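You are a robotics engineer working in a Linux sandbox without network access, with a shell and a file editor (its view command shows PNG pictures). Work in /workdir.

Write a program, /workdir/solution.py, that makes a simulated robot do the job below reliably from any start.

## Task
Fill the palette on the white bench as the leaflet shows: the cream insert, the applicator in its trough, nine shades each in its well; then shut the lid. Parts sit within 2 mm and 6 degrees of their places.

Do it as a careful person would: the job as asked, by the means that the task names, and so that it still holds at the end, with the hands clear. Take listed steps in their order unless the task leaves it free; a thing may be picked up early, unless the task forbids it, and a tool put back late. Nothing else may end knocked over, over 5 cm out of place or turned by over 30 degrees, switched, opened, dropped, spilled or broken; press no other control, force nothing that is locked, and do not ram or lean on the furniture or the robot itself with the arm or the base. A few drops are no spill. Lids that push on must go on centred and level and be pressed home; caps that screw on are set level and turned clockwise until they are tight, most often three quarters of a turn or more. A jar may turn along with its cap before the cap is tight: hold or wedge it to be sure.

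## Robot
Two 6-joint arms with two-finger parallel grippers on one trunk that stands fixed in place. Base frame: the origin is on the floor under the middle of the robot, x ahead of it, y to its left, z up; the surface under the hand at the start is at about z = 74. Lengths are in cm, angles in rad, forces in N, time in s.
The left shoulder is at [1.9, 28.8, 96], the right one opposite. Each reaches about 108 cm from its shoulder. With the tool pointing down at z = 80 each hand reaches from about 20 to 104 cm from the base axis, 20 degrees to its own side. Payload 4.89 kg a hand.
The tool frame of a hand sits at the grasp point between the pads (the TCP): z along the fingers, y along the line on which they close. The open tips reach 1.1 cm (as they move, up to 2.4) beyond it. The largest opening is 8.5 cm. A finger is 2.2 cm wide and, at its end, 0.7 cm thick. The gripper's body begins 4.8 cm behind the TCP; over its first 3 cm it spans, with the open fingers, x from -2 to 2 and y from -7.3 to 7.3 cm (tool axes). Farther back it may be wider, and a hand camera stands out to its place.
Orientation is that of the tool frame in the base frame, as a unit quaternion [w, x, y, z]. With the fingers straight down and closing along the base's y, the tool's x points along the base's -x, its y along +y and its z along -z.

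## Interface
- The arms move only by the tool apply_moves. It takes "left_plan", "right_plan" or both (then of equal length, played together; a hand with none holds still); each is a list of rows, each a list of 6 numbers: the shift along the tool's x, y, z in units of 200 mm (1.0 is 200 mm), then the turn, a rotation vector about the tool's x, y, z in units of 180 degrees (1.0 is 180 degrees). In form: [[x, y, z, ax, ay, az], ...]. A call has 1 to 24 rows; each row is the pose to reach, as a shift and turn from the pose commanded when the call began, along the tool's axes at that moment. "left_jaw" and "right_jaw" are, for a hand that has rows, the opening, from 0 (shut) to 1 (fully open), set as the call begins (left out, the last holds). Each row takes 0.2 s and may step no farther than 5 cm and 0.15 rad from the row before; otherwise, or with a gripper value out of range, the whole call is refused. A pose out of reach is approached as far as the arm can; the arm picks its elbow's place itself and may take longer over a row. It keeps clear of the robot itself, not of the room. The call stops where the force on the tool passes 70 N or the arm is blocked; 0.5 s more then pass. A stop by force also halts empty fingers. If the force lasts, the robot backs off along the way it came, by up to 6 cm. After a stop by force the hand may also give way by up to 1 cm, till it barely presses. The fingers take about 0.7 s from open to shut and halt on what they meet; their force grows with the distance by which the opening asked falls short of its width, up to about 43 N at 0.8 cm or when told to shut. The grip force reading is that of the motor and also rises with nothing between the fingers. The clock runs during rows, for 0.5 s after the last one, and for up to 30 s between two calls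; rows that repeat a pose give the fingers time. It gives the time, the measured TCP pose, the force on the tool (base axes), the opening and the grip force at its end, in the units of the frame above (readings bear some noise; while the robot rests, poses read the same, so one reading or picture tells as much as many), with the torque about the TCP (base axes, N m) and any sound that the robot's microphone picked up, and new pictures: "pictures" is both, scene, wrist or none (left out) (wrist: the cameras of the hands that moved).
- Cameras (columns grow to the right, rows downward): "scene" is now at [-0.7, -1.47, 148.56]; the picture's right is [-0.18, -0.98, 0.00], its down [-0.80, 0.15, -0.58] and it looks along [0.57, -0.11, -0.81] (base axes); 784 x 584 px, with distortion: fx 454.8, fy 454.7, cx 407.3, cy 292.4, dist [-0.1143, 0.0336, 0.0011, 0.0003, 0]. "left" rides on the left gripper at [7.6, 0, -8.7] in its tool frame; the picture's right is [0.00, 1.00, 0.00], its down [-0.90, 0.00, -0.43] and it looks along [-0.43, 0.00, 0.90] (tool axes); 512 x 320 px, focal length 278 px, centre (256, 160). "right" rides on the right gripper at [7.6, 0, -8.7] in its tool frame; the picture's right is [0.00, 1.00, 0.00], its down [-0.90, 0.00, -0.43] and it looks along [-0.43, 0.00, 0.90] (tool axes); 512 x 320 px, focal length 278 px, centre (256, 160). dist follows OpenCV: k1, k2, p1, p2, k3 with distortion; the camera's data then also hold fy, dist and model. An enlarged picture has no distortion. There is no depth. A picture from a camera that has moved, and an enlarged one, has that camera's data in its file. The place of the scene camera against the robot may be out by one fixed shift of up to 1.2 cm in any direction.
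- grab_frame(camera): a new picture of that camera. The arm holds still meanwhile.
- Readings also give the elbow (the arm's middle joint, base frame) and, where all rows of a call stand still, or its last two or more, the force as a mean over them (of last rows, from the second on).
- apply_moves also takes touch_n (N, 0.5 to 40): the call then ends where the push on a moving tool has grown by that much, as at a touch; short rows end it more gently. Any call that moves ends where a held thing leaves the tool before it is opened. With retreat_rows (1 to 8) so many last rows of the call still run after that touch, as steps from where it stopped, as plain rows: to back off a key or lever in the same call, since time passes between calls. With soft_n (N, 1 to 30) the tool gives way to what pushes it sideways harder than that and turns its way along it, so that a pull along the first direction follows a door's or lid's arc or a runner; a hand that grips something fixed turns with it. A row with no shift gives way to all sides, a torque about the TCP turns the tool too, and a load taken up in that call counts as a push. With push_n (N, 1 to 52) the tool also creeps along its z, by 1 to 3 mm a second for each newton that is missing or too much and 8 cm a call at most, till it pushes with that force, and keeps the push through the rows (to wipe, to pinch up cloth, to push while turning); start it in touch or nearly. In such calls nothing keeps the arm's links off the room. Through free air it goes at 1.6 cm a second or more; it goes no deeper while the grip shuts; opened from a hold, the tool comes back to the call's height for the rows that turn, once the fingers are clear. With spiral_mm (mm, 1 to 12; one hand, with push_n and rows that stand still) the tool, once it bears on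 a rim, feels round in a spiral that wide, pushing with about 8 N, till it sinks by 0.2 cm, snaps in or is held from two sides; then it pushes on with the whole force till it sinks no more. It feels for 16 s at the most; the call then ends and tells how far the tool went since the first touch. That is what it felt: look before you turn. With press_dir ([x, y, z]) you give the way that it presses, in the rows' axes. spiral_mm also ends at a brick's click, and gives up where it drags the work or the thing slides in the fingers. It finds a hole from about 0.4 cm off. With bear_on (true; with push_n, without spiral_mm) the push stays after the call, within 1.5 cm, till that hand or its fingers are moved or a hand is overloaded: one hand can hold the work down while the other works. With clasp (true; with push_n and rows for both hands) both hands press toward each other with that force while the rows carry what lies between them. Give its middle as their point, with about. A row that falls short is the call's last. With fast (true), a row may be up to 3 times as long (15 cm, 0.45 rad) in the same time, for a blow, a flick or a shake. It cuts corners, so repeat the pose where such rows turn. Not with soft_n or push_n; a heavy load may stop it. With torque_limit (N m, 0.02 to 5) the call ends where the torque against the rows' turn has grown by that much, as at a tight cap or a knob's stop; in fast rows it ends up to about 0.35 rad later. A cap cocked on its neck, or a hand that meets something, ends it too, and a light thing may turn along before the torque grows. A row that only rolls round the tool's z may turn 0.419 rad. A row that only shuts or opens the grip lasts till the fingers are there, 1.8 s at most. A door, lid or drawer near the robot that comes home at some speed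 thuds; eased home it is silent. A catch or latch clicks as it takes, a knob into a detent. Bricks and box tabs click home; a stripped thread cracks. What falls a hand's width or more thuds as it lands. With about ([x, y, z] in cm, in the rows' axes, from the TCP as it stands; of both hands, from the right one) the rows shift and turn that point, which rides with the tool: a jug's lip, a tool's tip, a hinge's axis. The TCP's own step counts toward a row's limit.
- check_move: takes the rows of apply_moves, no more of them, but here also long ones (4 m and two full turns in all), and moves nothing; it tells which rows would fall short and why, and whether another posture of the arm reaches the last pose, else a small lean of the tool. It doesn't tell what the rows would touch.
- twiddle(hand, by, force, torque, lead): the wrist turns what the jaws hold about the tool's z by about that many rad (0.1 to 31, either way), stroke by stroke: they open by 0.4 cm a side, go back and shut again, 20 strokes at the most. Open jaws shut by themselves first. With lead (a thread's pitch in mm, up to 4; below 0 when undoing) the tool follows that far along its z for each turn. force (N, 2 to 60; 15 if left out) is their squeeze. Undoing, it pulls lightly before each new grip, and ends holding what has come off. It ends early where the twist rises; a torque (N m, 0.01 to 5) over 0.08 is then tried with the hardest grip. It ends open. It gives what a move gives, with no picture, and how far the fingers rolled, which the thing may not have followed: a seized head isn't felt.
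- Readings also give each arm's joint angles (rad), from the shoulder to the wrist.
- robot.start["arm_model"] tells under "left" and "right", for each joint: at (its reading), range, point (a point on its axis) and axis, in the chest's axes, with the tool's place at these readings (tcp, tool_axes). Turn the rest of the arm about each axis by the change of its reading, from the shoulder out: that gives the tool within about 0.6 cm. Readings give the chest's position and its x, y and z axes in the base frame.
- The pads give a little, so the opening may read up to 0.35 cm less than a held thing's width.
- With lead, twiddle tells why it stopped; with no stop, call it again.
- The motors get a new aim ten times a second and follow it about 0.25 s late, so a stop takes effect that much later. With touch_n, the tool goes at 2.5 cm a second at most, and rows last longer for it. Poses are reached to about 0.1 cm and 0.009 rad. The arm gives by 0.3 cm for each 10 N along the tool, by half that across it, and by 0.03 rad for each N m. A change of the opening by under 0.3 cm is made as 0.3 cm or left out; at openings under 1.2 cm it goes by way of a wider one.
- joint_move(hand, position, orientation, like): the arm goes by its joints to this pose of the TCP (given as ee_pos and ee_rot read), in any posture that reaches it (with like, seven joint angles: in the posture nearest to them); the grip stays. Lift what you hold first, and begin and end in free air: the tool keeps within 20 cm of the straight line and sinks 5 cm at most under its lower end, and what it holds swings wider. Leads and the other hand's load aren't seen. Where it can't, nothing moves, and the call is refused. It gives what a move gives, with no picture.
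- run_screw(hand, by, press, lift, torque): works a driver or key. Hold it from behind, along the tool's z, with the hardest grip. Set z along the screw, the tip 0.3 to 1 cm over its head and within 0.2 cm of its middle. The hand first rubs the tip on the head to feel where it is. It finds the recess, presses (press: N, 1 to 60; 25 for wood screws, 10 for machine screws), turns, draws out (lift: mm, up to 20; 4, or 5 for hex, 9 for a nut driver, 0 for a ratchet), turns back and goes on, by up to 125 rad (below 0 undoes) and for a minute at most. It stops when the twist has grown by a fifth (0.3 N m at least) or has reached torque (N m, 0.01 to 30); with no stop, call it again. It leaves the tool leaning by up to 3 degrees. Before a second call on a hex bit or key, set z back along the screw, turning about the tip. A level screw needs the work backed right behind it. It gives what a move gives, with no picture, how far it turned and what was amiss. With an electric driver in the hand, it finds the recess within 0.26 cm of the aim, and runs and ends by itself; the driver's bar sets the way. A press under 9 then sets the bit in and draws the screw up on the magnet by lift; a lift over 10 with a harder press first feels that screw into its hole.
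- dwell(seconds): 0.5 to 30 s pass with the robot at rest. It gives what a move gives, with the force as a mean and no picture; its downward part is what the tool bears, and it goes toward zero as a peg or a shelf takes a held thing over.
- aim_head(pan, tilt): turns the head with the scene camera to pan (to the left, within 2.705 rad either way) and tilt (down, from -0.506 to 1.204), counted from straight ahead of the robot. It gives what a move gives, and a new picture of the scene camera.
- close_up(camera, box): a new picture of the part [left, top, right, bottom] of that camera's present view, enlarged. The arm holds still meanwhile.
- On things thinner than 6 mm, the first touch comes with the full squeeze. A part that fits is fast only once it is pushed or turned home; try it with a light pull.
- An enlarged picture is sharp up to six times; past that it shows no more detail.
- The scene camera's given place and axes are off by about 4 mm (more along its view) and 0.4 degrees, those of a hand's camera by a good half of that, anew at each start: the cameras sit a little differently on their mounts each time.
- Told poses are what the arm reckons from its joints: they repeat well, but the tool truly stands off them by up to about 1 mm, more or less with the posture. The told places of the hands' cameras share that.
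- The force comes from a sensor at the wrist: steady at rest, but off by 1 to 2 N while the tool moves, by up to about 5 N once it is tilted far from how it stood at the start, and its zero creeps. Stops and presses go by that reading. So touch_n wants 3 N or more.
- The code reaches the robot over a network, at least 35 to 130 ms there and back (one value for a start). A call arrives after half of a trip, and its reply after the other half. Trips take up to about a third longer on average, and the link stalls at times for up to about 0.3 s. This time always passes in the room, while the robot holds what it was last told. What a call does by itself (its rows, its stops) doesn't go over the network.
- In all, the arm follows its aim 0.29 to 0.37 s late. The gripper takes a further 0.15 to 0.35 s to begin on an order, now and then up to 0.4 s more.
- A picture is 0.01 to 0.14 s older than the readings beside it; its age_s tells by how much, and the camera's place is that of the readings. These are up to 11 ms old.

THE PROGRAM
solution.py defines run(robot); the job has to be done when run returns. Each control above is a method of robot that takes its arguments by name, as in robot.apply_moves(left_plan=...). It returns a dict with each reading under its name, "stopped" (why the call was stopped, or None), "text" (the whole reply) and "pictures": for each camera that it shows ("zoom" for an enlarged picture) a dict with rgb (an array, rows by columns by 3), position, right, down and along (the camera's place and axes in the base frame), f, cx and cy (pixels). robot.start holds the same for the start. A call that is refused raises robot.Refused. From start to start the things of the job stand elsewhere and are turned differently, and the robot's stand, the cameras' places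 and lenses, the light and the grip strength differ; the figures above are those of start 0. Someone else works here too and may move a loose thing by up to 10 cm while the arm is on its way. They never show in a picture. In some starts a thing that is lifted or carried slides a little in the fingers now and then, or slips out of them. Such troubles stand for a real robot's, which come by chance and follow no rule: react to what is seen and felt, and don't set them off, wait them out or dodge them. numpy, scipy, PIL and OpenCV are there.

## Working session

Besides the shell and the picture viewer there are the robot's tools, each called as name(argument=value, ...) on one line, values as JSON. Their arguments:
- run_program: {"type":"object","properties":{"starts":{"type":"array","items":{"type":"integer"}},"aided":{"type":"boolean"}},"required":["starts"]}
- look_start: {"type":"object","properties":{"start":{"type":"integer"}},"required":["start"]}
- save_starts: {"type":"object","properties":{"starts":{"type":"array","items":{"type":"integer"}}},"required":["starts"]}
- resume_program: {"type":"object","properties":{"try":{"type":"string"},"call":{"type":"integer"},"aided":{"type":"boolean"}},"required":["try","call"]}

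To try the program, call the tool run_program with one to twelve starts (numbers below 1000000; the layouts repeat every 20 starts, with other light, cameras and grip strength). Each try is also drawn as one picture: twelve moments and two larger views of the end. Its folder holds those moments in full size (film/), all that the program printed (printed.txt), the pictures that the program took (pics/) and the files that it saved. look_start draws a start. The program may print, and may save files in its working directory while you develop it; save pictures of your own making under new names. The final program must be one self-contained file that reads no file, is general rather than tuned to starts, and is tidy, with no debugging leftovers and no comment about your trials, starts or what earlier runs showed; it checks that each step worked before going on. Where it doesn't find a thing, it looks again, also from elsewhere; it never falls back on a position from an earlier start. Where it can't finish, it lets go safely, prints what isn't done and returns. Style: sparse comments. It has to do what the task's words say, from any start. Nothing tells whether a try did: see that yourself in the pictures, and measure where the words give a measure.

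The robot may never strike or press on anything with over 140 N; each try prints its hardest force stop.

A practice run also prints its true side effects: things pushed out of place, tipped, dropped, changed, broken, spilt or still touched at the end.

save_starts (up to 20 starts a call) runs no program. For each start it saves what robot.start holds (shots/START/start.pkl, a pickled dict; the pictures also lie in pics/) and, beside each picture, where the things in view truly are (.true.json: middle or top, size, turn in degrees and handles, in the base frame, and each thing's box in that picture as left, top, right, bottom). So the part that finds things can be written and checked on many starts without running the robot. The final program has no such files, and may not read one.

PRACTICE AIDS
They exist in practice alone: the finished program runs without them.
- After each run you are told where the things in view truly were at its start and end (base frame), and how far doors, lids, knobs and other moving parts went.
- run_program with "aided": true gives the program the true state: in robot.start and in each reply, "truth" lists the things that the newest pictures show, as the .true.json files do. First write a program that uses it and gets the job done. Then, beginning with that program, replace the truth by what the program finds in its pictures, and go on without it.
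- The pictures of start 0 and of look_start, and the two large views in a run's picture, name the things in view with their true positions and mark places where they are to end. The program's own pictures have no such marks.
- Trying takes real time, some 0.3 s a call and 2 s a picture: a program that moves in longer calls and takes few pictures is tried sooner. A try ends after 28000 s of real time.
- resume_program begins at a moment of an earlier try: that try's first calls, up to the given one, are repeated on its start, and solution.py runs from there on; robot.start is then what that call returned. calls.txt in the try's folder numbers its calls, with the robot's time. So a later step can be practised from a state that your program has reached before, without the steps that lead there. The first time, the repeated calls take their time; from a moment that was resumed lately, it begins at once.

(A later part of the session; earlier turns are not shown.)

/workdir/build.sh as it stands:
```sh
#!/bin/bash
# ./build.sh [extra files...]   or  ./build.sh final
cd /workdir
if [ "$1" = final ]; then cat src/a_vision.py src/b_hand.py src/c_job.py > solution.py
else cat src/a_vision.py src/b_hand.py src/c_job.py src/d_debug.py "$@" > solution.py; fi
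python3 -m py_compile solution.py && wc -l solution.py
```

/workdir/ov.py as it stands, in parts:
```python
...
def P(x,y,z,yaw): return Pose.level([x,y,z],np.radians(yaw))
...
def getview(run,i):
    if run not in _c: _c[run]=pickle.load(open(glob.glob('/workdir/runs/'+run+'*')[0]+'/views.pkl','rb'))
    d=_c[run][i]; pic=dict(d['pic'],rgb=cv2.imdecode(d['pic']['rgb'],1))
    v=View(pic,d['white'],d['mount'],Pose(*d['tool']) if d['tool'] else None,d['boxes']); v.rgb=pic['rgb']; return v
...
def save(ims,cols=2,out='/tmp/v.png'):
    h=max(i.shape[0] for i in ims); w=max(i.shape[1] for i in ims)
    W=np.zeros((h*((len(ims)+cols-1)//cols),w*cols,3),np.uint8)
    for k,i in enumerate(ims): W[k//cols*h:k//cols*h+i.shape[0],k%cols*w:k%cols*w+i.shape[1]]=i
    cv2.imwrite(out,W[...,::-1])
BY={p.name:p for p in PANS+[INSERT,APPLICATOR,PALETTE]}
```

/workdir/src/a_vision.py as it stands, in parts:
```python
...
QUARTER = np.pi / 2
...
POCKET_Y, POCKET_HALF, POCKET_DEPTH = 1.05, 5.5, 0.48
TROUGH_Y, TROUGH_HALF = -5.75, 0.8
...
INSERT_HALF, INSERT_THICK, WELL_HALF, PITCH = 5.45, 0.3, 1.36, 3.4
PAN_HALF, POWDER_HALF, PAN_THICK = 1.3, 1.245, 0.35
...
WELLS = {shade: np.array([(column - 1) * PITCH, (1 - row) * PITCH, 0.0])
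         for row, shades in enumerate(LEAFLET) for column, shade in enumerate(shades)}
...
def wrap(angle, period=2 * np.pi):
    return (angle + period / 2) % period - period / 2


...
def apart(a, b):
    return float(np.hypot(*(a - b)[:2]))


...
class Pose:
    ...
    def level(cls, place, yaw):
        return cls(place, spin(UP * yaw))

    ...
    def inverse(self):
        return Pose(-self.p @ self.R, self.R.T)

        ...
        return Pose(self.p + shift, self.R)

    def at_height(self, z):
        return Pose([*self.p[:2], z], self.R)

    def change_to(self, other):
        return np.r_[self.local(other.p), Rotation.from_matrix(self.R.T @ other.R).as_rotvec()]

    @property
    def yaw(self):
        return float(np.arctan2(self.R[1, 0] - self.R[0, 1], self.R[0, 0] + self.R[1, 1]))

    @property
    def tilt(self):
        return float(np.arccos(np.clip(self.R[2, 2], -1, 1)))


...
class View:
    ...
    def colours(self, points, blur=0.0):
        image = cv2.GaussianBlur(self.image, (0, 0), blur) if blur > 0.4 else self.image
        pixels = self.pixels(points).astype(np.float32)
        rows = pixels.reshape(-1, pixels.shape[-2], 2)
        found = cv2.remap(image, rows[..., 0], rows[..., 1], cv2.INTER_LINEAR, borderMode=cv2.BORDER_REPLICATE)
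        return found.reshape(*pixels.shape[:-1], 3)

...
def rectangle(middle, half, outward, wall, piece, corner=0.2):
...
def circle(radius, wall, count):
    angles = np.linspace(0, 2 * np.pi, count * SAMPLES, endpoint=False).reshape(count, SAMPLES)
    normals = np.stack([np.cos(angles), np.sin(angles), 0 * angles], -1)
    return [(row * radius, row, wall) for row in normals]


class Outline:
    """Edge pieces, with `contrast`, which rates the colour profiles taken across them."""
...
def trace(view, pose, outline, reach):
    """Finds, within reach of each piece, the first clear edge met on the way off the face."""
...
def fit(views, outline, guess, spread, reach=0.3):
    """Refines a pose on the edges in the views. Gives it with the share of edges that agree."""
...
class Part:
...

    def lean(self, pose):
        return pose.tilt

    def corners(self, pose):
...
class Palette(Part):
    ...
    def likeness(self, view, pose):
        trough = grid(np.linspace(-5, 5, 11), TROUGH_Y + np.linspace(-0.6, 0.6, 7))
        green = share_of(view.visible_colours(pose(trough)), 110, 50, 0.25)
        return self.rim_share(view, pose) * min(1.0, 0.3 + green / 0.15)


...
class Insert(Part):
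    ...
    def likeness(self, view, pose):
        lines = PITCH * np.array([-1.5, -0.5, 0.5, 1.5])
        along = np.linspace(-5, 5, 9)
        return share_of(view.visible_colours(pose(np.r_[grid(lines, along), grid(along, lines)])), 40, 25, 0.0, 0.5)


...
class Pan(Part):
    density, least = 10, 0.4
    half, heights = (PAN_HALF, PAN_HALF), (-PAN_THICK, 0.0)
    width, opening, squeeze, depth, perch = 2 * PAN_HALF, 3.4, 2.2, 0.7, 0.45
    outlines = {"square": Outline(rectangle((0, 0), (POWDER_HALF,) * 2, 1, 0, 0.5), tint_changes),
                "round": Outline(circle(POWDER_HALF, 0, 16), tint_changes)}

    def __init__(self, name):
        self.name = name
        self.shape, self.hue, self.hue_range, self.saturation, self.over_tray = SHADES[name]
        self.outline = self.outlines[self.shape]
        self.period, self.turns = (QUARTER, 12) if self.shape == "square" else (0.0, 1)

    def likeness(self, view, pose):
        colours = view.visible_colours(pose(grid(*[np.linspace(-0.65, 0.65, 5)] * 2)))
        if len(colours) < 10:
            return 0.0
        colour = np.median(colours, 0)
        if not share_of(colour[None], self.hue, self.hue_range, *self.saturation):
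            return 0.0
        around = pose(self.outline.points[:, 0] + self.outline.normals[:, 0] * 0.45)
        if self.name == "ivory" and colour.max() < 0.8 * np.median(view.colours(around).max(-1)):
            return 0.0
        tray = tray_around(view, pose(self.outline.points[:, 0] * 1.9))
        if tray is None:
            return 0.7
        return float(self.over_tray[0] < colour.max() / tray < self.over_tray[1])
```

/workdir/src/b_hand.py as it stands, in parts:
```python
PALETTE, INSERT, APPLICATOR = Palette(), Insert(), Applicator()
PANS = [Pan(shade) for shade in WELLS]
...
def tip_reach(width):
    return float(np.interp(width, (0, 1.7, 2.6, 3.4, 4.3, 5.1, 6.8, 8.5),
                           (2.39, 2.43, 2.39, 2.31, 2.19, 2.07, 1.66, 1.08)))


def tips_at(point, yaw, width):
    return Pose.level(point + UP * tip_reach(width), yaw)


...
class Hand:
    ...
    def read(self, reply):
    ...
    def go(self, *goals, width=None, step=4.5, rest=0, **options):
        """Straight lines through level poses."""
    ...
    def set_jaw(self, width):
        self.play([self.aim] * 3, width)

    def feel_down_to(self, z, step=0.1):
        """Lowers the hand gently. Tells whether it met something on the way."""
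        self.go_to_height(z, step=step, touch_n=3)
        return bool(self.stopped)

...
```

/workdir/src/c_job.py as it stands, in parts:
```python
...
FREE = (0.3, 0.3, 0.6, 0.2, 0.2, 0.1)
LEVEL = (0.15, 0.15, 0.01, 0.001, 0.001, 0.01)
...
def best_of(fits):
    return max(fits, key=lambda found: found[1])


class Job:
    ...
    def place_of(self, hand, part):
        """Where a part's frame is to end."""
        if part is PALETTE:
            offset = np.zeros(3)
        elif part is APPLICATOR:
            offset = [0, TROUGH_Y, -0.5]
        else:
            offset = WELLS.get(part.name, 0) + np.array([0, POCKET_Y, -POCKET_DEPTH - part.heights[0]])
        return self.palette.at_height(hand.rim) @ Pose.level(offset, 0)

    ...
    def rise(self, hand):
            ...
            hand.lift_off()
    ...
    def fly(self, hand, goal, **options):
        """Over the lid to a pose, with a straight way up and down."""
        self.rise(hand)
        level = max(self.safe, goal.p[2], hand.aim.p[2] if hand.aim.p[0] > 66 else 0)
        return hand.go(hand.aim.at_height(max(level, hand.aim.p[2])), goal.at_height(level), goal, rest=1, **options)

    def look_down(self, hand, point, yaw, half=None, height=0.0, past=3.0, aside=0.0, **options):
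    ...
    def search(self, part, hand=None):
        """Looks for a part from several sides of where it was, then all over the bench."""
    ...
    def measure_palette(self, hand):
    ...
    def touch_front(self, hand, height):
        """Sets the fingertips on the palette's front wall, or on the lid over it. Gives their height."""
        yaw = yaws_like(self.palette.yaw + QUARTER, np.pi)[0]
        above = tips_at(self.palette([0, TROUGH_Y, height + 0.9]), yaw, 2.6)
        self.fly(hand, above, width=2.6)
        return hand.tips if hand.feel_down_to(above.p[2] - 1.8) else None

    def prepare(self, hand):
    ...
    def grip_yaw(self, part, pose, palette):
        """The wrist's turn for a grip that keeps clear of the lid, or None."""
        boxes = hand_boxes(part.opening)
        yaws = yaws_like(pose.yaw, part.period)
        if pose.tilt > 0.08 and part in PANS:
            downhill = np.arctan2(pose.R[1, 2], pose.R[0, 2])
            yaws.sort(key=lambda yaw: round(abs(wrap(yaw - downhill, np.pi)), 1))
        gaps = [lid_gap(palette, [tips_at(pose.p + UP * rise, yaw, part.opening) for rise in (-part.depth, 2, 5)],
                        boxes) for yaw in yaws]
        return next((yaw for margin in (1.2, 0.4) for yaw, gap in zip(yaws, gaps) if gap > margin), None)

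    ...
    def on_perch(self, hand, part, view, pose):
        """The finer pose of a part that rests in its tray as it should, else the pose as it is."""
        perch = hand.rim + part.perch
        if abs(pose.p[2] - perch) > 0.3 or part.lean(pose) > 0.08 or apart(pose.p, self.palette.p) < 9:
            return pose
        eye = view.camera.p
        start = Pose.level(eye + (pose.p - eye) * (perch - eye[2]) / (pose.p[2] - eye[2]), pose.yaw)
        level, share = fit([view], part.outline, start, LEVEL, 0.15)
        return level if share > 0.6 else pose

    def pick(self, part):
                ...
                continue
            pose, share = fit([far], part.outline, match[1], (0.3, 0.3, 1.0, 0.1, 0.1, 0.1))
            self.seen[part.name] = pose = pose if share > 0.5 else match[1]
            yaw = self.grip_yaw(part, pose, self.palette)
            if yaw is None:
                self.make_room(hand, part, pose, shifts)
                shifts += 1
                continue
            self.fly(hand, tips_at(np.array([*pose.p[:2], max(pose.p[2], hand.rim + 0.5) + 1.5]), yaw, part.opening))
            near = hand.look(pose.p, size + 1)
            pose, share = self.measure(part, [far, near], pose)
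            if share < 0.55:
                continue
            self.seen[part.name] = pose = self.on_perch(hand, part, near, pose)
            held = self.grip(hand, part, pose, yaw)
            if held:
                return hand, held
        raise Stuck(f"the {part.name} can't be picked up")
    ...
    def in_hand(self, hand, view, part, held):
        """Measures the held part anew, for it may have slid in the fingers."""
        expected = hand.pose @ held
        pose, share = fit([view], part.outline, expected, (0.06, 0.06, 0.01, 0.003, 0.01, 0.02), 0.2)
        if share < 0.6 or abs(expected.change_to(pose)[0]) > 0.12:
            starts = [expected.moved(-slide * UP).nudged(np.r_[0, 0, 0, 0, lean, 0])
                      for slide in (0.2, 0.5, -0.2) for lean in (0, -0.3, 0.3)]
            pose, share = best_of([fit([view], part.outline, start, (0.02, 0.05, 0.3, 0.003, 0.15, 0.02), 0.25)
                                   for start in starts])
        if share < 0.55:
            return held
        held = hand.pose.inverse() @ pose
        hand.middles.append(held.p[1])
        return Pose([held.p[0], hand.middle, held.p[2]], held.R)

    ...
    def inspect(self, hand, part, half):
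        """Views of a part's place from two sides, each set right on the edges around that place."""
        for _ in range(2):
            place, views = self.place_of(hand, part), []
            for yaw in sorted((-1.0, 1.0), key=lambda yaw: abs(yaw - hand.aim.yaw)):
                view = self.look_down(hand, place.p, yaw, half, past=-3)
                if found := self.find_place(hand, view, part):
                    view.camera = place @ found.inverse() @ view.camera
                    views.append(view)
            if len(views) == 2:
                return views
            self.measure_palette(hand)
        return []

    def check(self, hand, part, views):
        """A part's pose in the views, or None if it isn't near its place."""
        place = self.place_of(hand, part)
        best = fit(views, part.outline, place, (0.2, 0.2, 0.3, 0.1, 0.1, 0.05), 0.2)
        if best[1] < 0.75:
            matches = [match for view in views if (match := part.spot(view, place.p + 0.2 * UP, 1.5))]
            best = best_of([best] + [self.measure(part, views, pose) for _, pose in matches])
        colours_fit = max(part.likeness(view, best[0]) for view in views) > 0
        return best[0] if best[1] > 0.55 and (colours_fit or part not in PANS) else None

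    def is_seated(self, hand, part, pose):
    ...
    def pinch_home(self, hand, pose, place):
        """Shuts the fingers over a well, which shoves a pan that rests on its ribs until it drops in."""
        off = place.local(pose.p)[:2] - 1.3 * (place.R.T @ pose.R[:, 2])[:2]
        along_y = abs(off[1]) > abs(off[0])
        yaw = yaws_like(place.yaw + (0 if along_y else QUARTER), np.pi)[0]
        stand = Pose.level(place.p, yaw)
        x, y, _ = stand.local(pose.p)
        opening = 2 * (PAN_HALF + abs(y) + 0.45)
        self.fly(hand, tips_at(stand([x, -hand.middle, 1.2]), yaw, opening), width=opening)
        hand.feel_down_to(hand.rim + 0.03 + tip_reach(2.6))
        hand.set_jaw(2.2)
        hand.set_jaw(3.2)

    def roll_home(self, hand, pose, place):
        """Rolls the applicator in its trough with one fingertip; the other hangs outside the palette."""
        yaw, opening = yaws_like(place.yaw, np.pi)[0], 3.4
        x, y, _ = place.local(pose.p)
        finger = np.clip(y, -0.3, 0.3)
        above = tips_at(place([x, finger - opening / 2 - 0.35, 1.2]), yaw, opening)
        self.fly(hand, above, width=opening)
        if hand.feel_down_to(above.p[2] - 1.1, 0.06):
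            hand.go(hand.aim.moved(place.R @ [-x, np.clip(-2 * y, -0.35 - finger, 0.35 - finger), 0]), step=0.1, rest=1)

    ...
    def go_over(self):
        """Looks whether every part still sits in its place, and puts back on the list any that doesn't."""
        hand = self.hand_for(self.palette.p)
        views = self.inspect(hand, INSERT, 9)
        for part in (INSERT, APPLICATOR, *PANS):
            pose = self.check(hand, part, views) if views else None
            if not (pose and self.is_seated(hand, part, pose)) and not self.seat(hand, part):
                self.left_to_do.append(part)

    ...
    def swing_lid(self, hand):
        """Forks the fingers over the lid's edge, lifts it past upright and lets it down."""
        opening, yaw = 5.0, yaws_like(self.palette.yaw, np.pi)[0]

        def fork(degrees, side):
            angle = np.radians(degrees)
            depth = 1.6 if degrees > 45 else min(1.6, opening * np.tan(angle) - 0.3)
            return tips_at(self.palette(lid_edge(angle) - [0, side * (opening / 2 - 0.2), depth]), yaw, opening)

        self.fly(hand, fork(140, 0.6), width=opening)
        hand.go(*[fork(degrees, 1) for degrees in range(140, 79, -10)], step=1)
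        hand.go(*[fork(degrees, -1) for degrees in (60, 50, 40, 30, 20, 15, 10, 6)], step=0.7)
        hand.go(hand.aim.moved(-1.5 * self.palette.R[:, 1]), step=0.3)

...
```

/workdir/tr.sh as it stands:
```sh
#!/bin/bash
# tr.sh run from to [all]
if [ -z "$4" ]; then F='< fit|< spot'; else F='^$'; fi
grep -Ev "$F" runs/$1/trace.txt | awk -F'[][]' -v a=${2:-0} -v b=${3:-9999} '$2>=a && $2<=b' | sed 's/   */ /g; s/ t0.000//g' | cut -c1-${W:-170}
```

View /tmp/v.png

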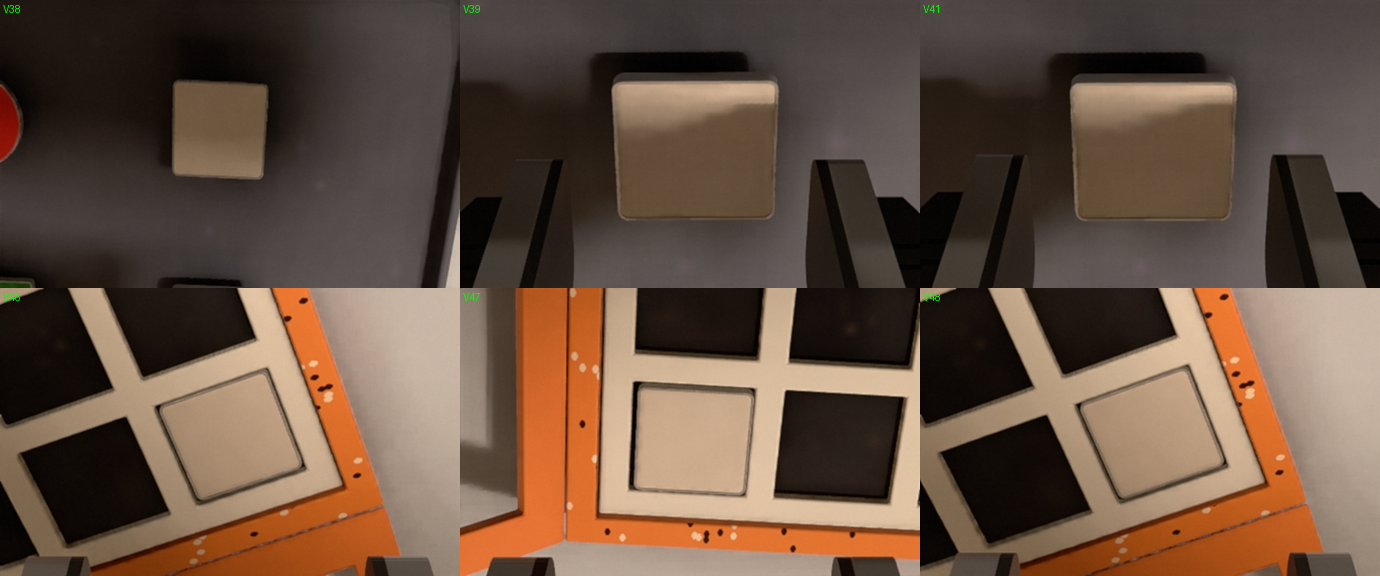

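```bash
cd /workdir && for r in 013_start0 013_start1; do ./tr.sh $r | grep -E "ivory" | grep -E "check|on_perch|in_hand" | cut -c1-110; done; cat > t9.py <<'EOF'
from ov import *
def crop(v,p,h=1.7,ppc=110):
    a=np.arange(-h,h,1/ppc); G=np.stack([*np.meshgrid(-a,-a,indexing='ij'),np.zeros((len(a),len(a)))],-1)
    return np.clip(v.colours(p(G))*1.2,0,255).astype(np.uint8)
ims=[]
for run,i,p in (('013_start0',38,P(42.08,27.3,75.65,4.9)),('013_start0',39,P(42.08,27.34,75.65,4.9)),('013_start0',44,P(53.55,-8.36,76.03,-36.5)),('013_start0',46,P(53.53,-8.25,75.07,-36.5)),('013_start0',47,P(53.53,-8.25,75.07,53.5))):
    ims.append(crop(getview(run,i),p))
import re
T=open('runs/013_start1/trace.txt').read()
for m in list(re.finditer(r'(on_perch|check) \w+ ivory \(?V(\d+)(?: V(\d+))?.*-> <(\S+) (\S+) (\S+) y(\S+)',T))[:3]:
    for i in (m[2],m[3]):
        if i: ims.append(crop(getview('013_start1',int(i)),P(*map(float,m.groups()[3:]))))
m=list(re.finditer(r'in_hand \w+ V(\d+) ivory',T))
for k in m[:2]:
    v=getview('013_start1',int(k[1])); ims.append(crop(v,v.tool@Pose.level([0,0,-1.68],0)))
save(ims,4)
EOF
python3 t9.py
```

```text
[114] < on_perch left ivory V41 <42.07 27.28 75.67 y5.0 t0.075> -> <42.08 27.34 75.65 y4.9>
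[121] < in_hand left V42 ivory <-0.08 0.02 -1.65 y0.0 t0.003> -> <-0.02 0.02 -1.64 y-0.1 t0.031>
[133] < in_hand left V44 ivory <-0.02 0.02 -1.64 y-0.1 t0.031> -> <0.01 0.01 -1.64 y-0.1 t0.051>
[135] < in_hand left V45 ivory <0.01 0.01 -1.64 y-0.1 t0.051> -> <0.01 0.02 -1.64 y-0.4 t0.052>
[142] < check left ivory (V46 V47) -> <53.50 -8.17 75.05 y-126.9 t0.118>
[152] < check left ivory (V48 V49) -> <53.49 -8.18 75.25 y53.7 t0.041>
[162] < check left ivory (V50 V51) -> <53.52 -8.23 75.15 y-128.3 t0.081>
[172] < check left ivory (V52 V53) -> <53.49 -8.19 75.24 y52.9 t0.044>
[182] < check left ivory (V54 V55) -> <53.49 -8.21 75.22 y-127.0 t0.039>
[192] < check left ivory (V56 V57) -> <53.50 -8.22 75.20 y52.6 t0.051>
[197] < on_perch right ivory V59 <53.62 -8.21 75.19 y54.0 t0.051> -> <53.62 -8.21 75.19 y54.0 t0.051>
[206] < on_perch right ivory V61 <53.63 -8.23 75.15 y53.6 t0.045> -> <53.63 -8.23 75.15 y53.6 t0.045>
[215] < on_perch right ivory V63 <53.46 -8.02 76.02 y50.8 t0.618> -> <53.46 -8.02 76.02 y50.8 t0.618>
[226] < on_perch right ivory V65 <53.37 -8.08 76.22 y59.2 t0.532> -> <53.37 -8.08 76.22 y59.2 t0.532>
[237] < on_perch right ivory V67 <53.62 -8.23 75.18 y54.6 t0.073> -> <53.62 -8.23 75.18 y54.6 t0.073>
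[246] < on_perch right ivory V69 <53.65 -8.23 75.09 y53.7 t0.056> -> <53.65 -8.23 75.09 y53.7 t0.056>
[255] < on_perch right ivory V71 <53.63 -8.18 75.17 y53.4 t0.056> -> <53.63 -8.18 75.17 y53.4 t0.056>
[264] < on_perch right ivory V73 <53.62 -8.20 75.18 y54.0 t0.035> -> <53.62 -8.20 75.18 y54.0 t0.035>
[137] < on_perch left ivory V47 <44.25 30.74 75.78 y85.5 t0.023> -> <44.33 30.73 75.64 y85.4>
[144] < in_hand left V48 ivory <-0.01 0.02 -1.75 y-0.0 t0.005> -> <-0.04 0.01 -1.75 y-0.2 t0.012>
[154] < in_hand left V50 ivory <-0.04 0.01 -1.75 y-0.2 t0.012> -> <-0.06 0.01 -1.75 y-0.2 t0.022>
[159] < in_hand left V51 ivory <-0.06 0.01 -1.75 y-0.2 t0.022> -> <-0.02 0.00 -1.75 y0.1 t0.038>
[167] < in_hand left V52 ivory <-0.02 0.00 -1.75 y0.1 t0.038> -> <-0.04 0.00 -1.75 y-0.1 t0.039>
[174] < check left ivory (V53 V54) -> <53.81 -13.03 75.23 y167.8 t0.053>
[184] < check left ivory (V55 V56) -> <53.84 -12.78 75.14 y167.3 t0.049>
[472] < check right ivory (V122 V123) -> <53.84 -12.74 75.11 y78.3 t0.055>
```

View /tmp/v.png

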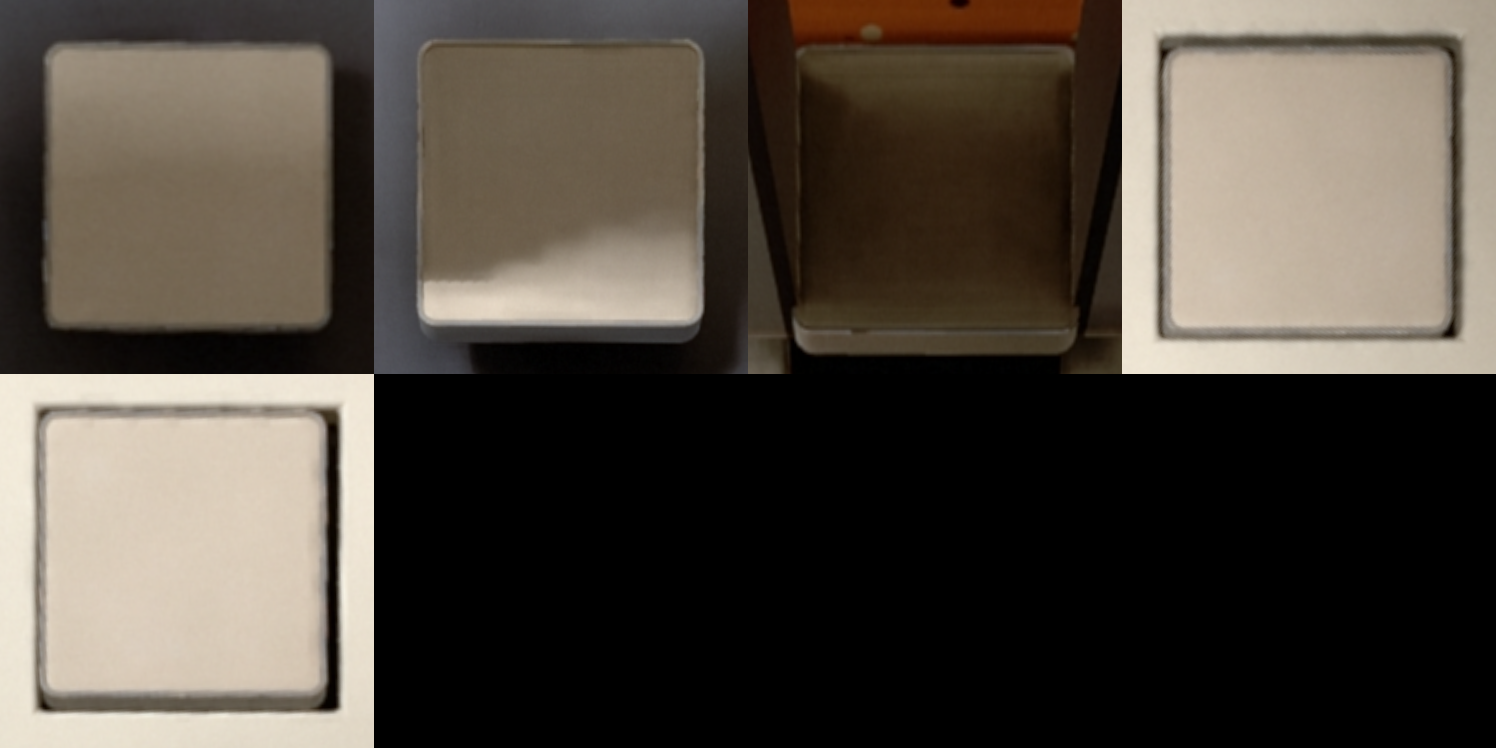

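```bash
cd /workdir && cat > rp.py <<'EOF'
from ov import *
import re
PO=r'<(\S+) (\S+) (\S+) y(\S+) t\S+>'
def cases(run,name):
    """yields (kind, views, guess)"""
    L=open(glob.glob('runs/'+run+'*')[0]+'/trace.txt').read().splitlines()
    reg={}
    for k,l in enumerate(L):
        m=re.search(r'find_place \w+ V(\d+) (\w+) -> <',l)
        if m:
            f=re.search(r'fit \(V\d+\)\s+'+PO+r'.*-> \('+PO,L[k-1])
            if f: g=list(map(float,f.groups())); reg[int(m[1])]=(P(*g[:4]),m[2])
        m=re.search(r'< check\s+\w+ %s \(V(\d+) V(\d+)\)'%name,l)
        if m:
            vs=[]
            for i in map(int,m.groups()):
                v=getview(run,i); e,n=reg[i]; base=INSERT if n in WELLS else PALETTE
                f,s=fit([v],base.outline,e,LEVEL); v.camera=e@f.inverse()@v.camera; vs.append(v)
            pal=e if base is PALETTE else e@Pose.level([0,-POCKET_Y,POCKET_DEPTH-INSERT_THICK],0)
            part=BY[name]
            off=[0,TROUGH_Y,-0.5] if part is APPLICATOR else WELLS.get(name,0)+np.array([0,POCKET_Y,-POCKET_DEPTH-part.heights[0]])
            yield 'check'+m[1],vs,pal@Pose.level(off,0)
        m=re.search(r'on_perch\s+\w+ %s V(\d+) .*-> '%name+PO,l)
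        if m and float(m[4])>75.5 and float(m[4])<75.75:
            i=int(m[1]); yield 'perch'+m[1],[getview(run,i-1),getview(run,i)],P(*map(float,m.groups()[1:]))
        m=re.search(r'in_hand\s+\w+ V(\d+) %s .*-> '%name+PO,l)
        if m:
            v=getview(run,int(m[1])); yield 'hand'+m[1],[v],v.tool@P(*map(float,m.groups()[1:]))
EOF
cat > t10.py <<'EOF'
from rp import *
def bright(profiles):
    g=np.log(profiles.mean(-1)+15); return 60*np.abs(np.gradient(g,axis=-1))
alts={'tint':PANS[0].outline,'col1.27':Outline(rectangle((0,0),(1.27,)*2,1,0,0.5),colour_changes),
 'cream':Outline(rectangle((0,0),(1.28,)*2,1,0,0.5),cream_ends)}
for run in ('013_start0','013_start1'):
    for kind,vs,g in cases(run,'ivory'):
        out=[]
        for n,o in alts.items():
            sp={'c':(0.2,0.2,0.3,0.1,0.1,0.05),'p':FREE,'h':(0.06,0.06,0.01,0.003,0.1,0.02)}[kind[0]]
            f,s=fit(vs,o,g,sp,0.2); c=g.change_to(f)
            out.append('%s [%5.2f %5.2f %5.2f t%.3f s%.2f]'%(n,*c[:3],f.tilt,s))
        print(run[-1],'%-9s'%kind,*out)
EOF
python3 t10.py
```

```text
0 perch41   tint [ 0.05 -0.00 -0.07 t0.014 s0.38] col1.27 [-0.02 -0.02 -0.02 t0.029 s0.69] cream [-0.02 -0.05 -0.02 t0.048 s0.69]
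0 hand42    tint [-0.00 -0.04 -0.00 t0.056 s1.00] col1.27 [-0.03 -0.04 -0.00 t0.025 s0.94] cream [-0.15  0.04 -0.01 t0.155 s0.75]
0 hand44    tint [-0.01 -0.02 -0.00 t0.072 s0.88] col1.27 [ 0.00 -0.02 -0.00 t0.059 s1.00] cream [ 0.02 -0.03  0.00 t0.006 s0.75]
0 hand45    tint [-0.02  0.01 -0.00 t0.038 s0.81] col1.27 [-0.00  0.01 -0.00 t0.069 s1.00] cream [ 0.02 -0.00  0.00 t0.010 s0.88]Traceback (most recent call last):
  File "/workdir/t10.py", line 7, in <module>
    for kind,vs,g in cases(run,'ivory'):
                     ~~~~~^^^^^^^^^^^^^
  File "/workdir/rp.py", line 17, in cases
    v=getview(run,i); e,n=reg[i]; base=INSERT if n in WELLS else PALETTE
                          ~~~^^^
KeyError: 46
```

```bash
cd /workdir && sed -i 's/find_place \\w+ V/find_place\\s+\\w+ V/' rp.py && python3 t10.py
```

```text
0 perch41   tint [ 0.05 -0.00 -0.07 t0.014 s0.38] col1.27 [-0.02 -0.02 -0.02 t0.029 s0.69] cream [-0.02 -0.05 -0.02 t0.048 s0.69]
0 hand42    tint [-0.00 -0.04 -0.00 t0.056 s1.00] col1.27 [-0.03 -0.04 -0.00 t0.025 s0.94] cream [-0.15  0.04 -0.01 t0.155 s0.75]
0 hand44    tint [-0.01 -0.02 -0.00 t0.072 s0.88] col1.27 [ 0.00 -0.02 -0.00 t0.059 s1.00] cream [ 0.02 -0.03  0.00 t0.006 s0.75]
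0 hand45    tint [-0.02  0.01 -0.00 t0.038 s0.81] col1.27 [-0.00  0.01 -0.00 t0.069 s1.00] cream [ 0.02 -0.00  0.00 t0.010 s0.88]
0 check46   tint [-0.05 -0.07 -0.02 t0.118 s0.75] col1.27 [ 0.03 -0.01 -0.08 t0.094 s0.88] cream [-0.01 -0.02  0.04 t0.040 s0.69]
0 check48   tint [-0.03 -0.07  0.17 t0.028 s0.62] col1.27 [-0.01 -0.02  0.04 t0.043 s0.81] cream [-0.01 -0.02  0.04 t0.044 s0.88]
0 check50   tint [-0.03 -0.03  0.06 t0.094 s0.69] col1.27 [-0.01 -0.02  0.04 t0.040 s0.75] cream [-0.01 -0.02  0.04 t0.041 s0.75]
0 check52   tint [-0.02 -0.06  0.15 t0.039 s0.69] col1.27 [ 0.03 -0.01 -0.08 t0.092 s0.94] cream [-0.01 -0.02  0.04 t0.041 s0.75]
0 check54   tint [-0.01 -0.05  0.14 t0.041 s0.75] col1.27 [-0.03 -0.04  0.00 t0.007 s0.75] cream [-0.01 -0.02  0.04 t0.039 s0.69]
0 check56   tint [ 0.01 -0.03  0.09 t0.077 s0.75] col1.27 [-0.01 -0.02  0.04 t0.040 s0.69] cream [-0.01 -0.02  0.04 t0.042 s0.75]
1 perch47   tint [ 0.01  0.09  0.15 t0.022 s0.62] col1.27 [-0.01  0.14  0.22 t0.029 s0.81] cream [-0.00  0.16  0.29 t0.021 s0.56]
1 hand48    tint [ 0.01 -0.03 -0.00 t0.050 s0.94] col1.27 [-0.01 -0.03 -0.00 t0.015 s0.94] cream [-0.03 -0.03 -0.00 t0.004 s0.94]
1 hand50    tint [ 0.00 -0.01 -0.00 t0.038 s0.81] col1.27 [-0.09 -0.01 -0.00 t0.236 s0.88] cream [-0.14 -0.00 -0.00 t0.090 s1.00]
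1 hand51    tint [-0.01 -0.01 -0.00 t0.066 s0.94] col1.27 [-0.01 -0.01 -0.00 t0.062 s0.88] cream [-0.15 -0.00 -0.00 t0.103 s0.88]
1 hand52    tint [ 0.00 -0.00 -0.00 t0.038 s1.00] col1.27 [ 0.01 -0.00 -0.00 t0.049 s1.00] cream [-0.10  0.00 -0.00 t0.147 s0.88]
1 check53   tint [ 0.02  0.21  0.18 t0.053 s0.81] col1.27 [ 0.05  0.20  0.17 t0.124 s0.75] cream [-0.05  0.14 -0.14 t0.264 s0.56]
1 check55   tint [ 0.05 -0.04  0.08 t0.049 s0.94] col1.27 [ 0.01 -0.01 -0.04 t0.063 s0.88] cream [ 0.05 -0.05  0.07 t0.036 s0.81]
1 check122  tint [ 0.04 -0.09  0.06 t0.052 s0.75] col1.27 [ 0.02 -0.06 -0.02 t0.018 s1.00] cream [ 0.02 -0.06 -0.02 t0.018 s1.00]
```

```bash
cd /workdir && python3 - <<'EOF'
def sub(p, pairs):
    s=open(p).read()
    for a,b in pairs:
        assert s.count(a)==1, (s.count(a), a)
        s=s.replace(a,b)
    open(p,'w').write(s)
open('ed.py','w').write('''def sub(p, pairs):
    p='/workdir/src/'+p
    s=open(p).read()
    for a,b in pairs:
        assert s.count(a)==1, (s.count(a), a)
        s=s.replace(a,b)
    open(p,'w').write(s)
''')
sub('src/a_vision.py',[
("""    def lean(self, pose):
        return pose.tilt
""","""    @property
    def held_outline(self):
        return self.outline

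    def lean(self, pose):
        return pose.tilt
"""),
("""                "round": Outline(circle(POWDER_HALF, 0, 16), tint_changes)}
""","""                "round": Outline(circle(POWDER_HALF, 0, 16), tint_changes)}
    pale = Outline(rectangle((0, 0), ((POWDER_HALF + PAN_HALF) / 2,) * 2, 1, 0, 0.5), colour_changes)
"""),
("""        self.outline = self.outlines[self.shape]
        self.period, self.turns = (QUARTER, 12) if self.shape == "square" else (0.0, 1)
""","""        self.outline = self.pale if name == "ivory" else self.outlines[self.shape]
        self.period, self.turns = (QUARTER, 12) if self.shape == "square" else (0.0, 1)

    @property
    def held_outline(self):
        return self.outlines[self.shape]
"""),
])
sub('src/c_job.py',[
('''        """Over the lid to a pose, with a straight way up and down."""
        self.rise(hand)
        level = max(self.safe, goal.p[2], hand.aim.p[2] if hand.aim.p[0] > 66 else 0)
        return hand.go(hand.aim.at_height(max(level, hand.aim.p[2])), goal.at_height(level), goal, rest=1, **options)
''','''        """Over the lid to a pose, and gently down. Tells whether nothing was in the way."""
        self.rise(hand)
        level = max(self.safe, goal.p[2], hand.aim.p[2] if hand.aim.p[0] > 66 else 0)
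        arrived = hand.go(hand.aim.at_height(max(level, hand.aim.p[2])), goal.at_height(level),
                          goal.at_height(max(self.safe, goal.p[2])), rest=1, **options)
        return arrived and (goal.p[2] >= self.safe or hand.go(goal, step=1, rest=1, touch_n=5))
'''),
('''        self.fly(hand, above, width=2.6)
        return hand.tips if hand.feel_down_to(above.p[2] - 1.8) else None
''','''        return hand.tips if self.fly(hand, above, width=2.6) and hand.feel_down_to(above.p[2] - 1.8) else None
'''),
('''        if pose.tilt > 0.08 and part in PANS:
''','''        pans = [self.seen[pan.name].p - pose.p for pan in PANS if pan.name in self.seen]
        if part is INSERT and pans:
            # Its rails point at the pans and lie under two ribs: the fingers would take the tray along with those.
            x, y, _ = min(pans, key=np.linalg.norm)
            yaws = [yaw for yaw in yaws if abs(wrap(yaw - np.arctan2(y, x), np.pi)) > QUARTER / 2]
        if pose.tilt > 0.08 and part in PANS:
'''),
("if abs(pose.p[2] - perch) > 0.3 or part.lean(pose) > 0.08 or","if abs(pose.p[2] - perch) > 0.32 or part.lean(pose) > 0.12 or"),
('''            self.fly(hand, tips_at(np.array([*pose.p[:2], max(pose.p[2], hand.rim + 0.5) + 1.5]), yaw, part.opening))
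''','''            above = np.array([*pose.p[:2], max(pose.p[2], hand.rim + 0.5) + 1.5])
            if not self.fly(hand, tips_at(above, yaw, part.opening)):
                self.measure_palette(hand)
                continue
'''),
("pose, share = fit([view], part.outline, expected, (0.06,","pose, share = fit([view], part.held_outline, expected, (0.06,"),
("best_of([fit([view], part.outline, start, (0.02, 0.05, 0.3, 0.003, 0.15, 0.02), 0.25)","best_of([fit([view], part.held_outline, start, (0.02, 0.05, 0.3, 0.003, 0.15, 0.02), 0.25)"),
('''from two sides, each''','''from three sides, each'''),
('''            for yaw in sorted((-1.0, 1.0), key=lambda yaw: abs(yaw - hand.aim.yaw)):
''','''            for yaw in np.array([1.5, 0, -1.5]) * (1 if hand.aim.yaw > 0 else -1):
'''),
("            if len(views) == 2:","            if len(views) > 1:"),
('''        colours_fit = max(part.likeness(view, best[0]) for view in views) > 0
        return best[0] if best[1] > 0.55 and (colours_fit or part not in PANS) else None
''','''        pose, share = best
        if share < 0.5 or part in PANS and not any(part.likeness(view, pose) for view in views):
            return None
        if part is APPLICATOR and pose.p[2] < place.p[2] + 0.45:
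            pose, _ = fit(views, part.outline, Pose.level([*pose.p[:2], place.p[2]], pose.yaw), LEVEL, 0.2)
        return pose
'''),
('''        if part is APPLICATOR:
            return apart(pose.p, place.p) < 0.15 and pose.p[2] < place.p[2] + 0.25
        level = 0.015 if part is INSERT else 0.055
        return apart(pose.p, place.p) < 0.15 and pose.p[2] < place.p[2] + 0.12 and pose.tilt < level
''','''        highest = pose.p[2] + part.half[0] * part.lean(pose)
        return apart(pose.p, place.p) < 0.14 and highest < place.p[2] + 0.19
'''),
('''        self.fly(hand, tips_at(stand([x, -hand.middle, 1.2]), yaw, opening), width=opening)
        hand.feel_down_to(hand.rim + 0.03 + tip_reach(2.6))
        hand.set_jaw(2.2)
        hand.set_jaw(3.2)
''','''        if self.fly(hand, tips_at(stand([x, -hand.middle, 1.2]), yaw, opening), width=opening):
            hand.feel_down_to(hand.rim + 0.03 + tip_reach(2.6))
            hand.set_jaw(2.2)
            hand.set_jaw(3.2)
'''),
('''        self.fly(hand, above, width=opening)
        if hand.feel_down_to(above.p[2] - 1.1, 0.06):
''','''        if self.fly(hand, above, width=opening) and hand.feel_down_to(above.p[2] - 1.1, 0.06):
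'''),
("self.inspect(hand, INSERT, 9)","self.inspect(hand, INSERT, 8)"),
('''        self.fly(hand, fork(140, 0.6), width=opening)
''','''        if not self.fly(hand, fork(140, 0.6), width=opening):
            return
'''),
])
EOF
sed -i 's/check\\s+\\w+ %s \\(V(\\d+) V(\\d+)\\)/check\\s+\\w+ %s \\(([V\\d ]+)\\)/; s/for i in map(int,m.groups()):/for i in map(int,m[1].replace("V","").split()):/; s/yield .check.+m\[1\]/yield "check"+m[1].split()[0]/' rp.py; ./build.sh
cat > sm.py <<'EOF'
"""summary of tries: sm.py 014"""
import sys,glob,re,os
for d in sorted(glob.glob('runs/'+sys.argv[1]+'*'),key=lambda s:int(s.split('start')[-1])):
    if not os.path.exists(d+'/trace.txt'): continue
    out=[];cur=''
    for l in open(d+'/trace.txt'):
        c=l[1:l.index(']')] if l.startswith('[') else '?'
        if m:=re.search(r'> fill\s+(\w+)',l): out.append(' '+m[1][:4]+':')
        elif '> pinch' in l: out.append('P')
        elif '> roll' in l: out.append('R')
        elif '> make_room' in l: out.append('D')
        elif '> search' in l: out.append('S')
        elif '> sweep' in l: out.append('W')
        elif '> lies_there' in l: out.append('l')
        elif '> go_over' in l: out.append(' OVER:')
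        elif '> swing' in l: out.append(' LID:')
        elif '< grip' in l: out.append('g' if 'None' not in l else 'G!')
        elif '< is_seated' in l: out.append('+' if 'True' in l else '-')
        elif '< check' in l and 'None' in l: out.append('?')
        elif '< press_lid' in l: out.append('+' if 'True' in l else '-')
        elif '< find_place' in l and 'None' in l: out.append('f')
        elif '< touch_front' in l and 'None' in l and ' 0.00 ' in l: out.append('t')
        elif 'left the tool' in l: out.append('[LOST@%s]'%c)
        elif '!!' in l: out.append('{%s@%s}'%(l.split('!!')[1].strip()[:38],c))
        elif m:=re.search(r'in_hand.*<(\S+) \S+ (\S+) y\S+ t(\S+)> -> <(\S+) \S+ (\S+) y\S+ t(\S+)>',l):
            if abs(float(m[2])-float(m[5]))>0.08: out.append('(z%+.2f@%s)'%(float(m[5])-float(m[2]),c))
    print(d[5:],''.join(out))
EOF
```

```text
1325 solution.py
```

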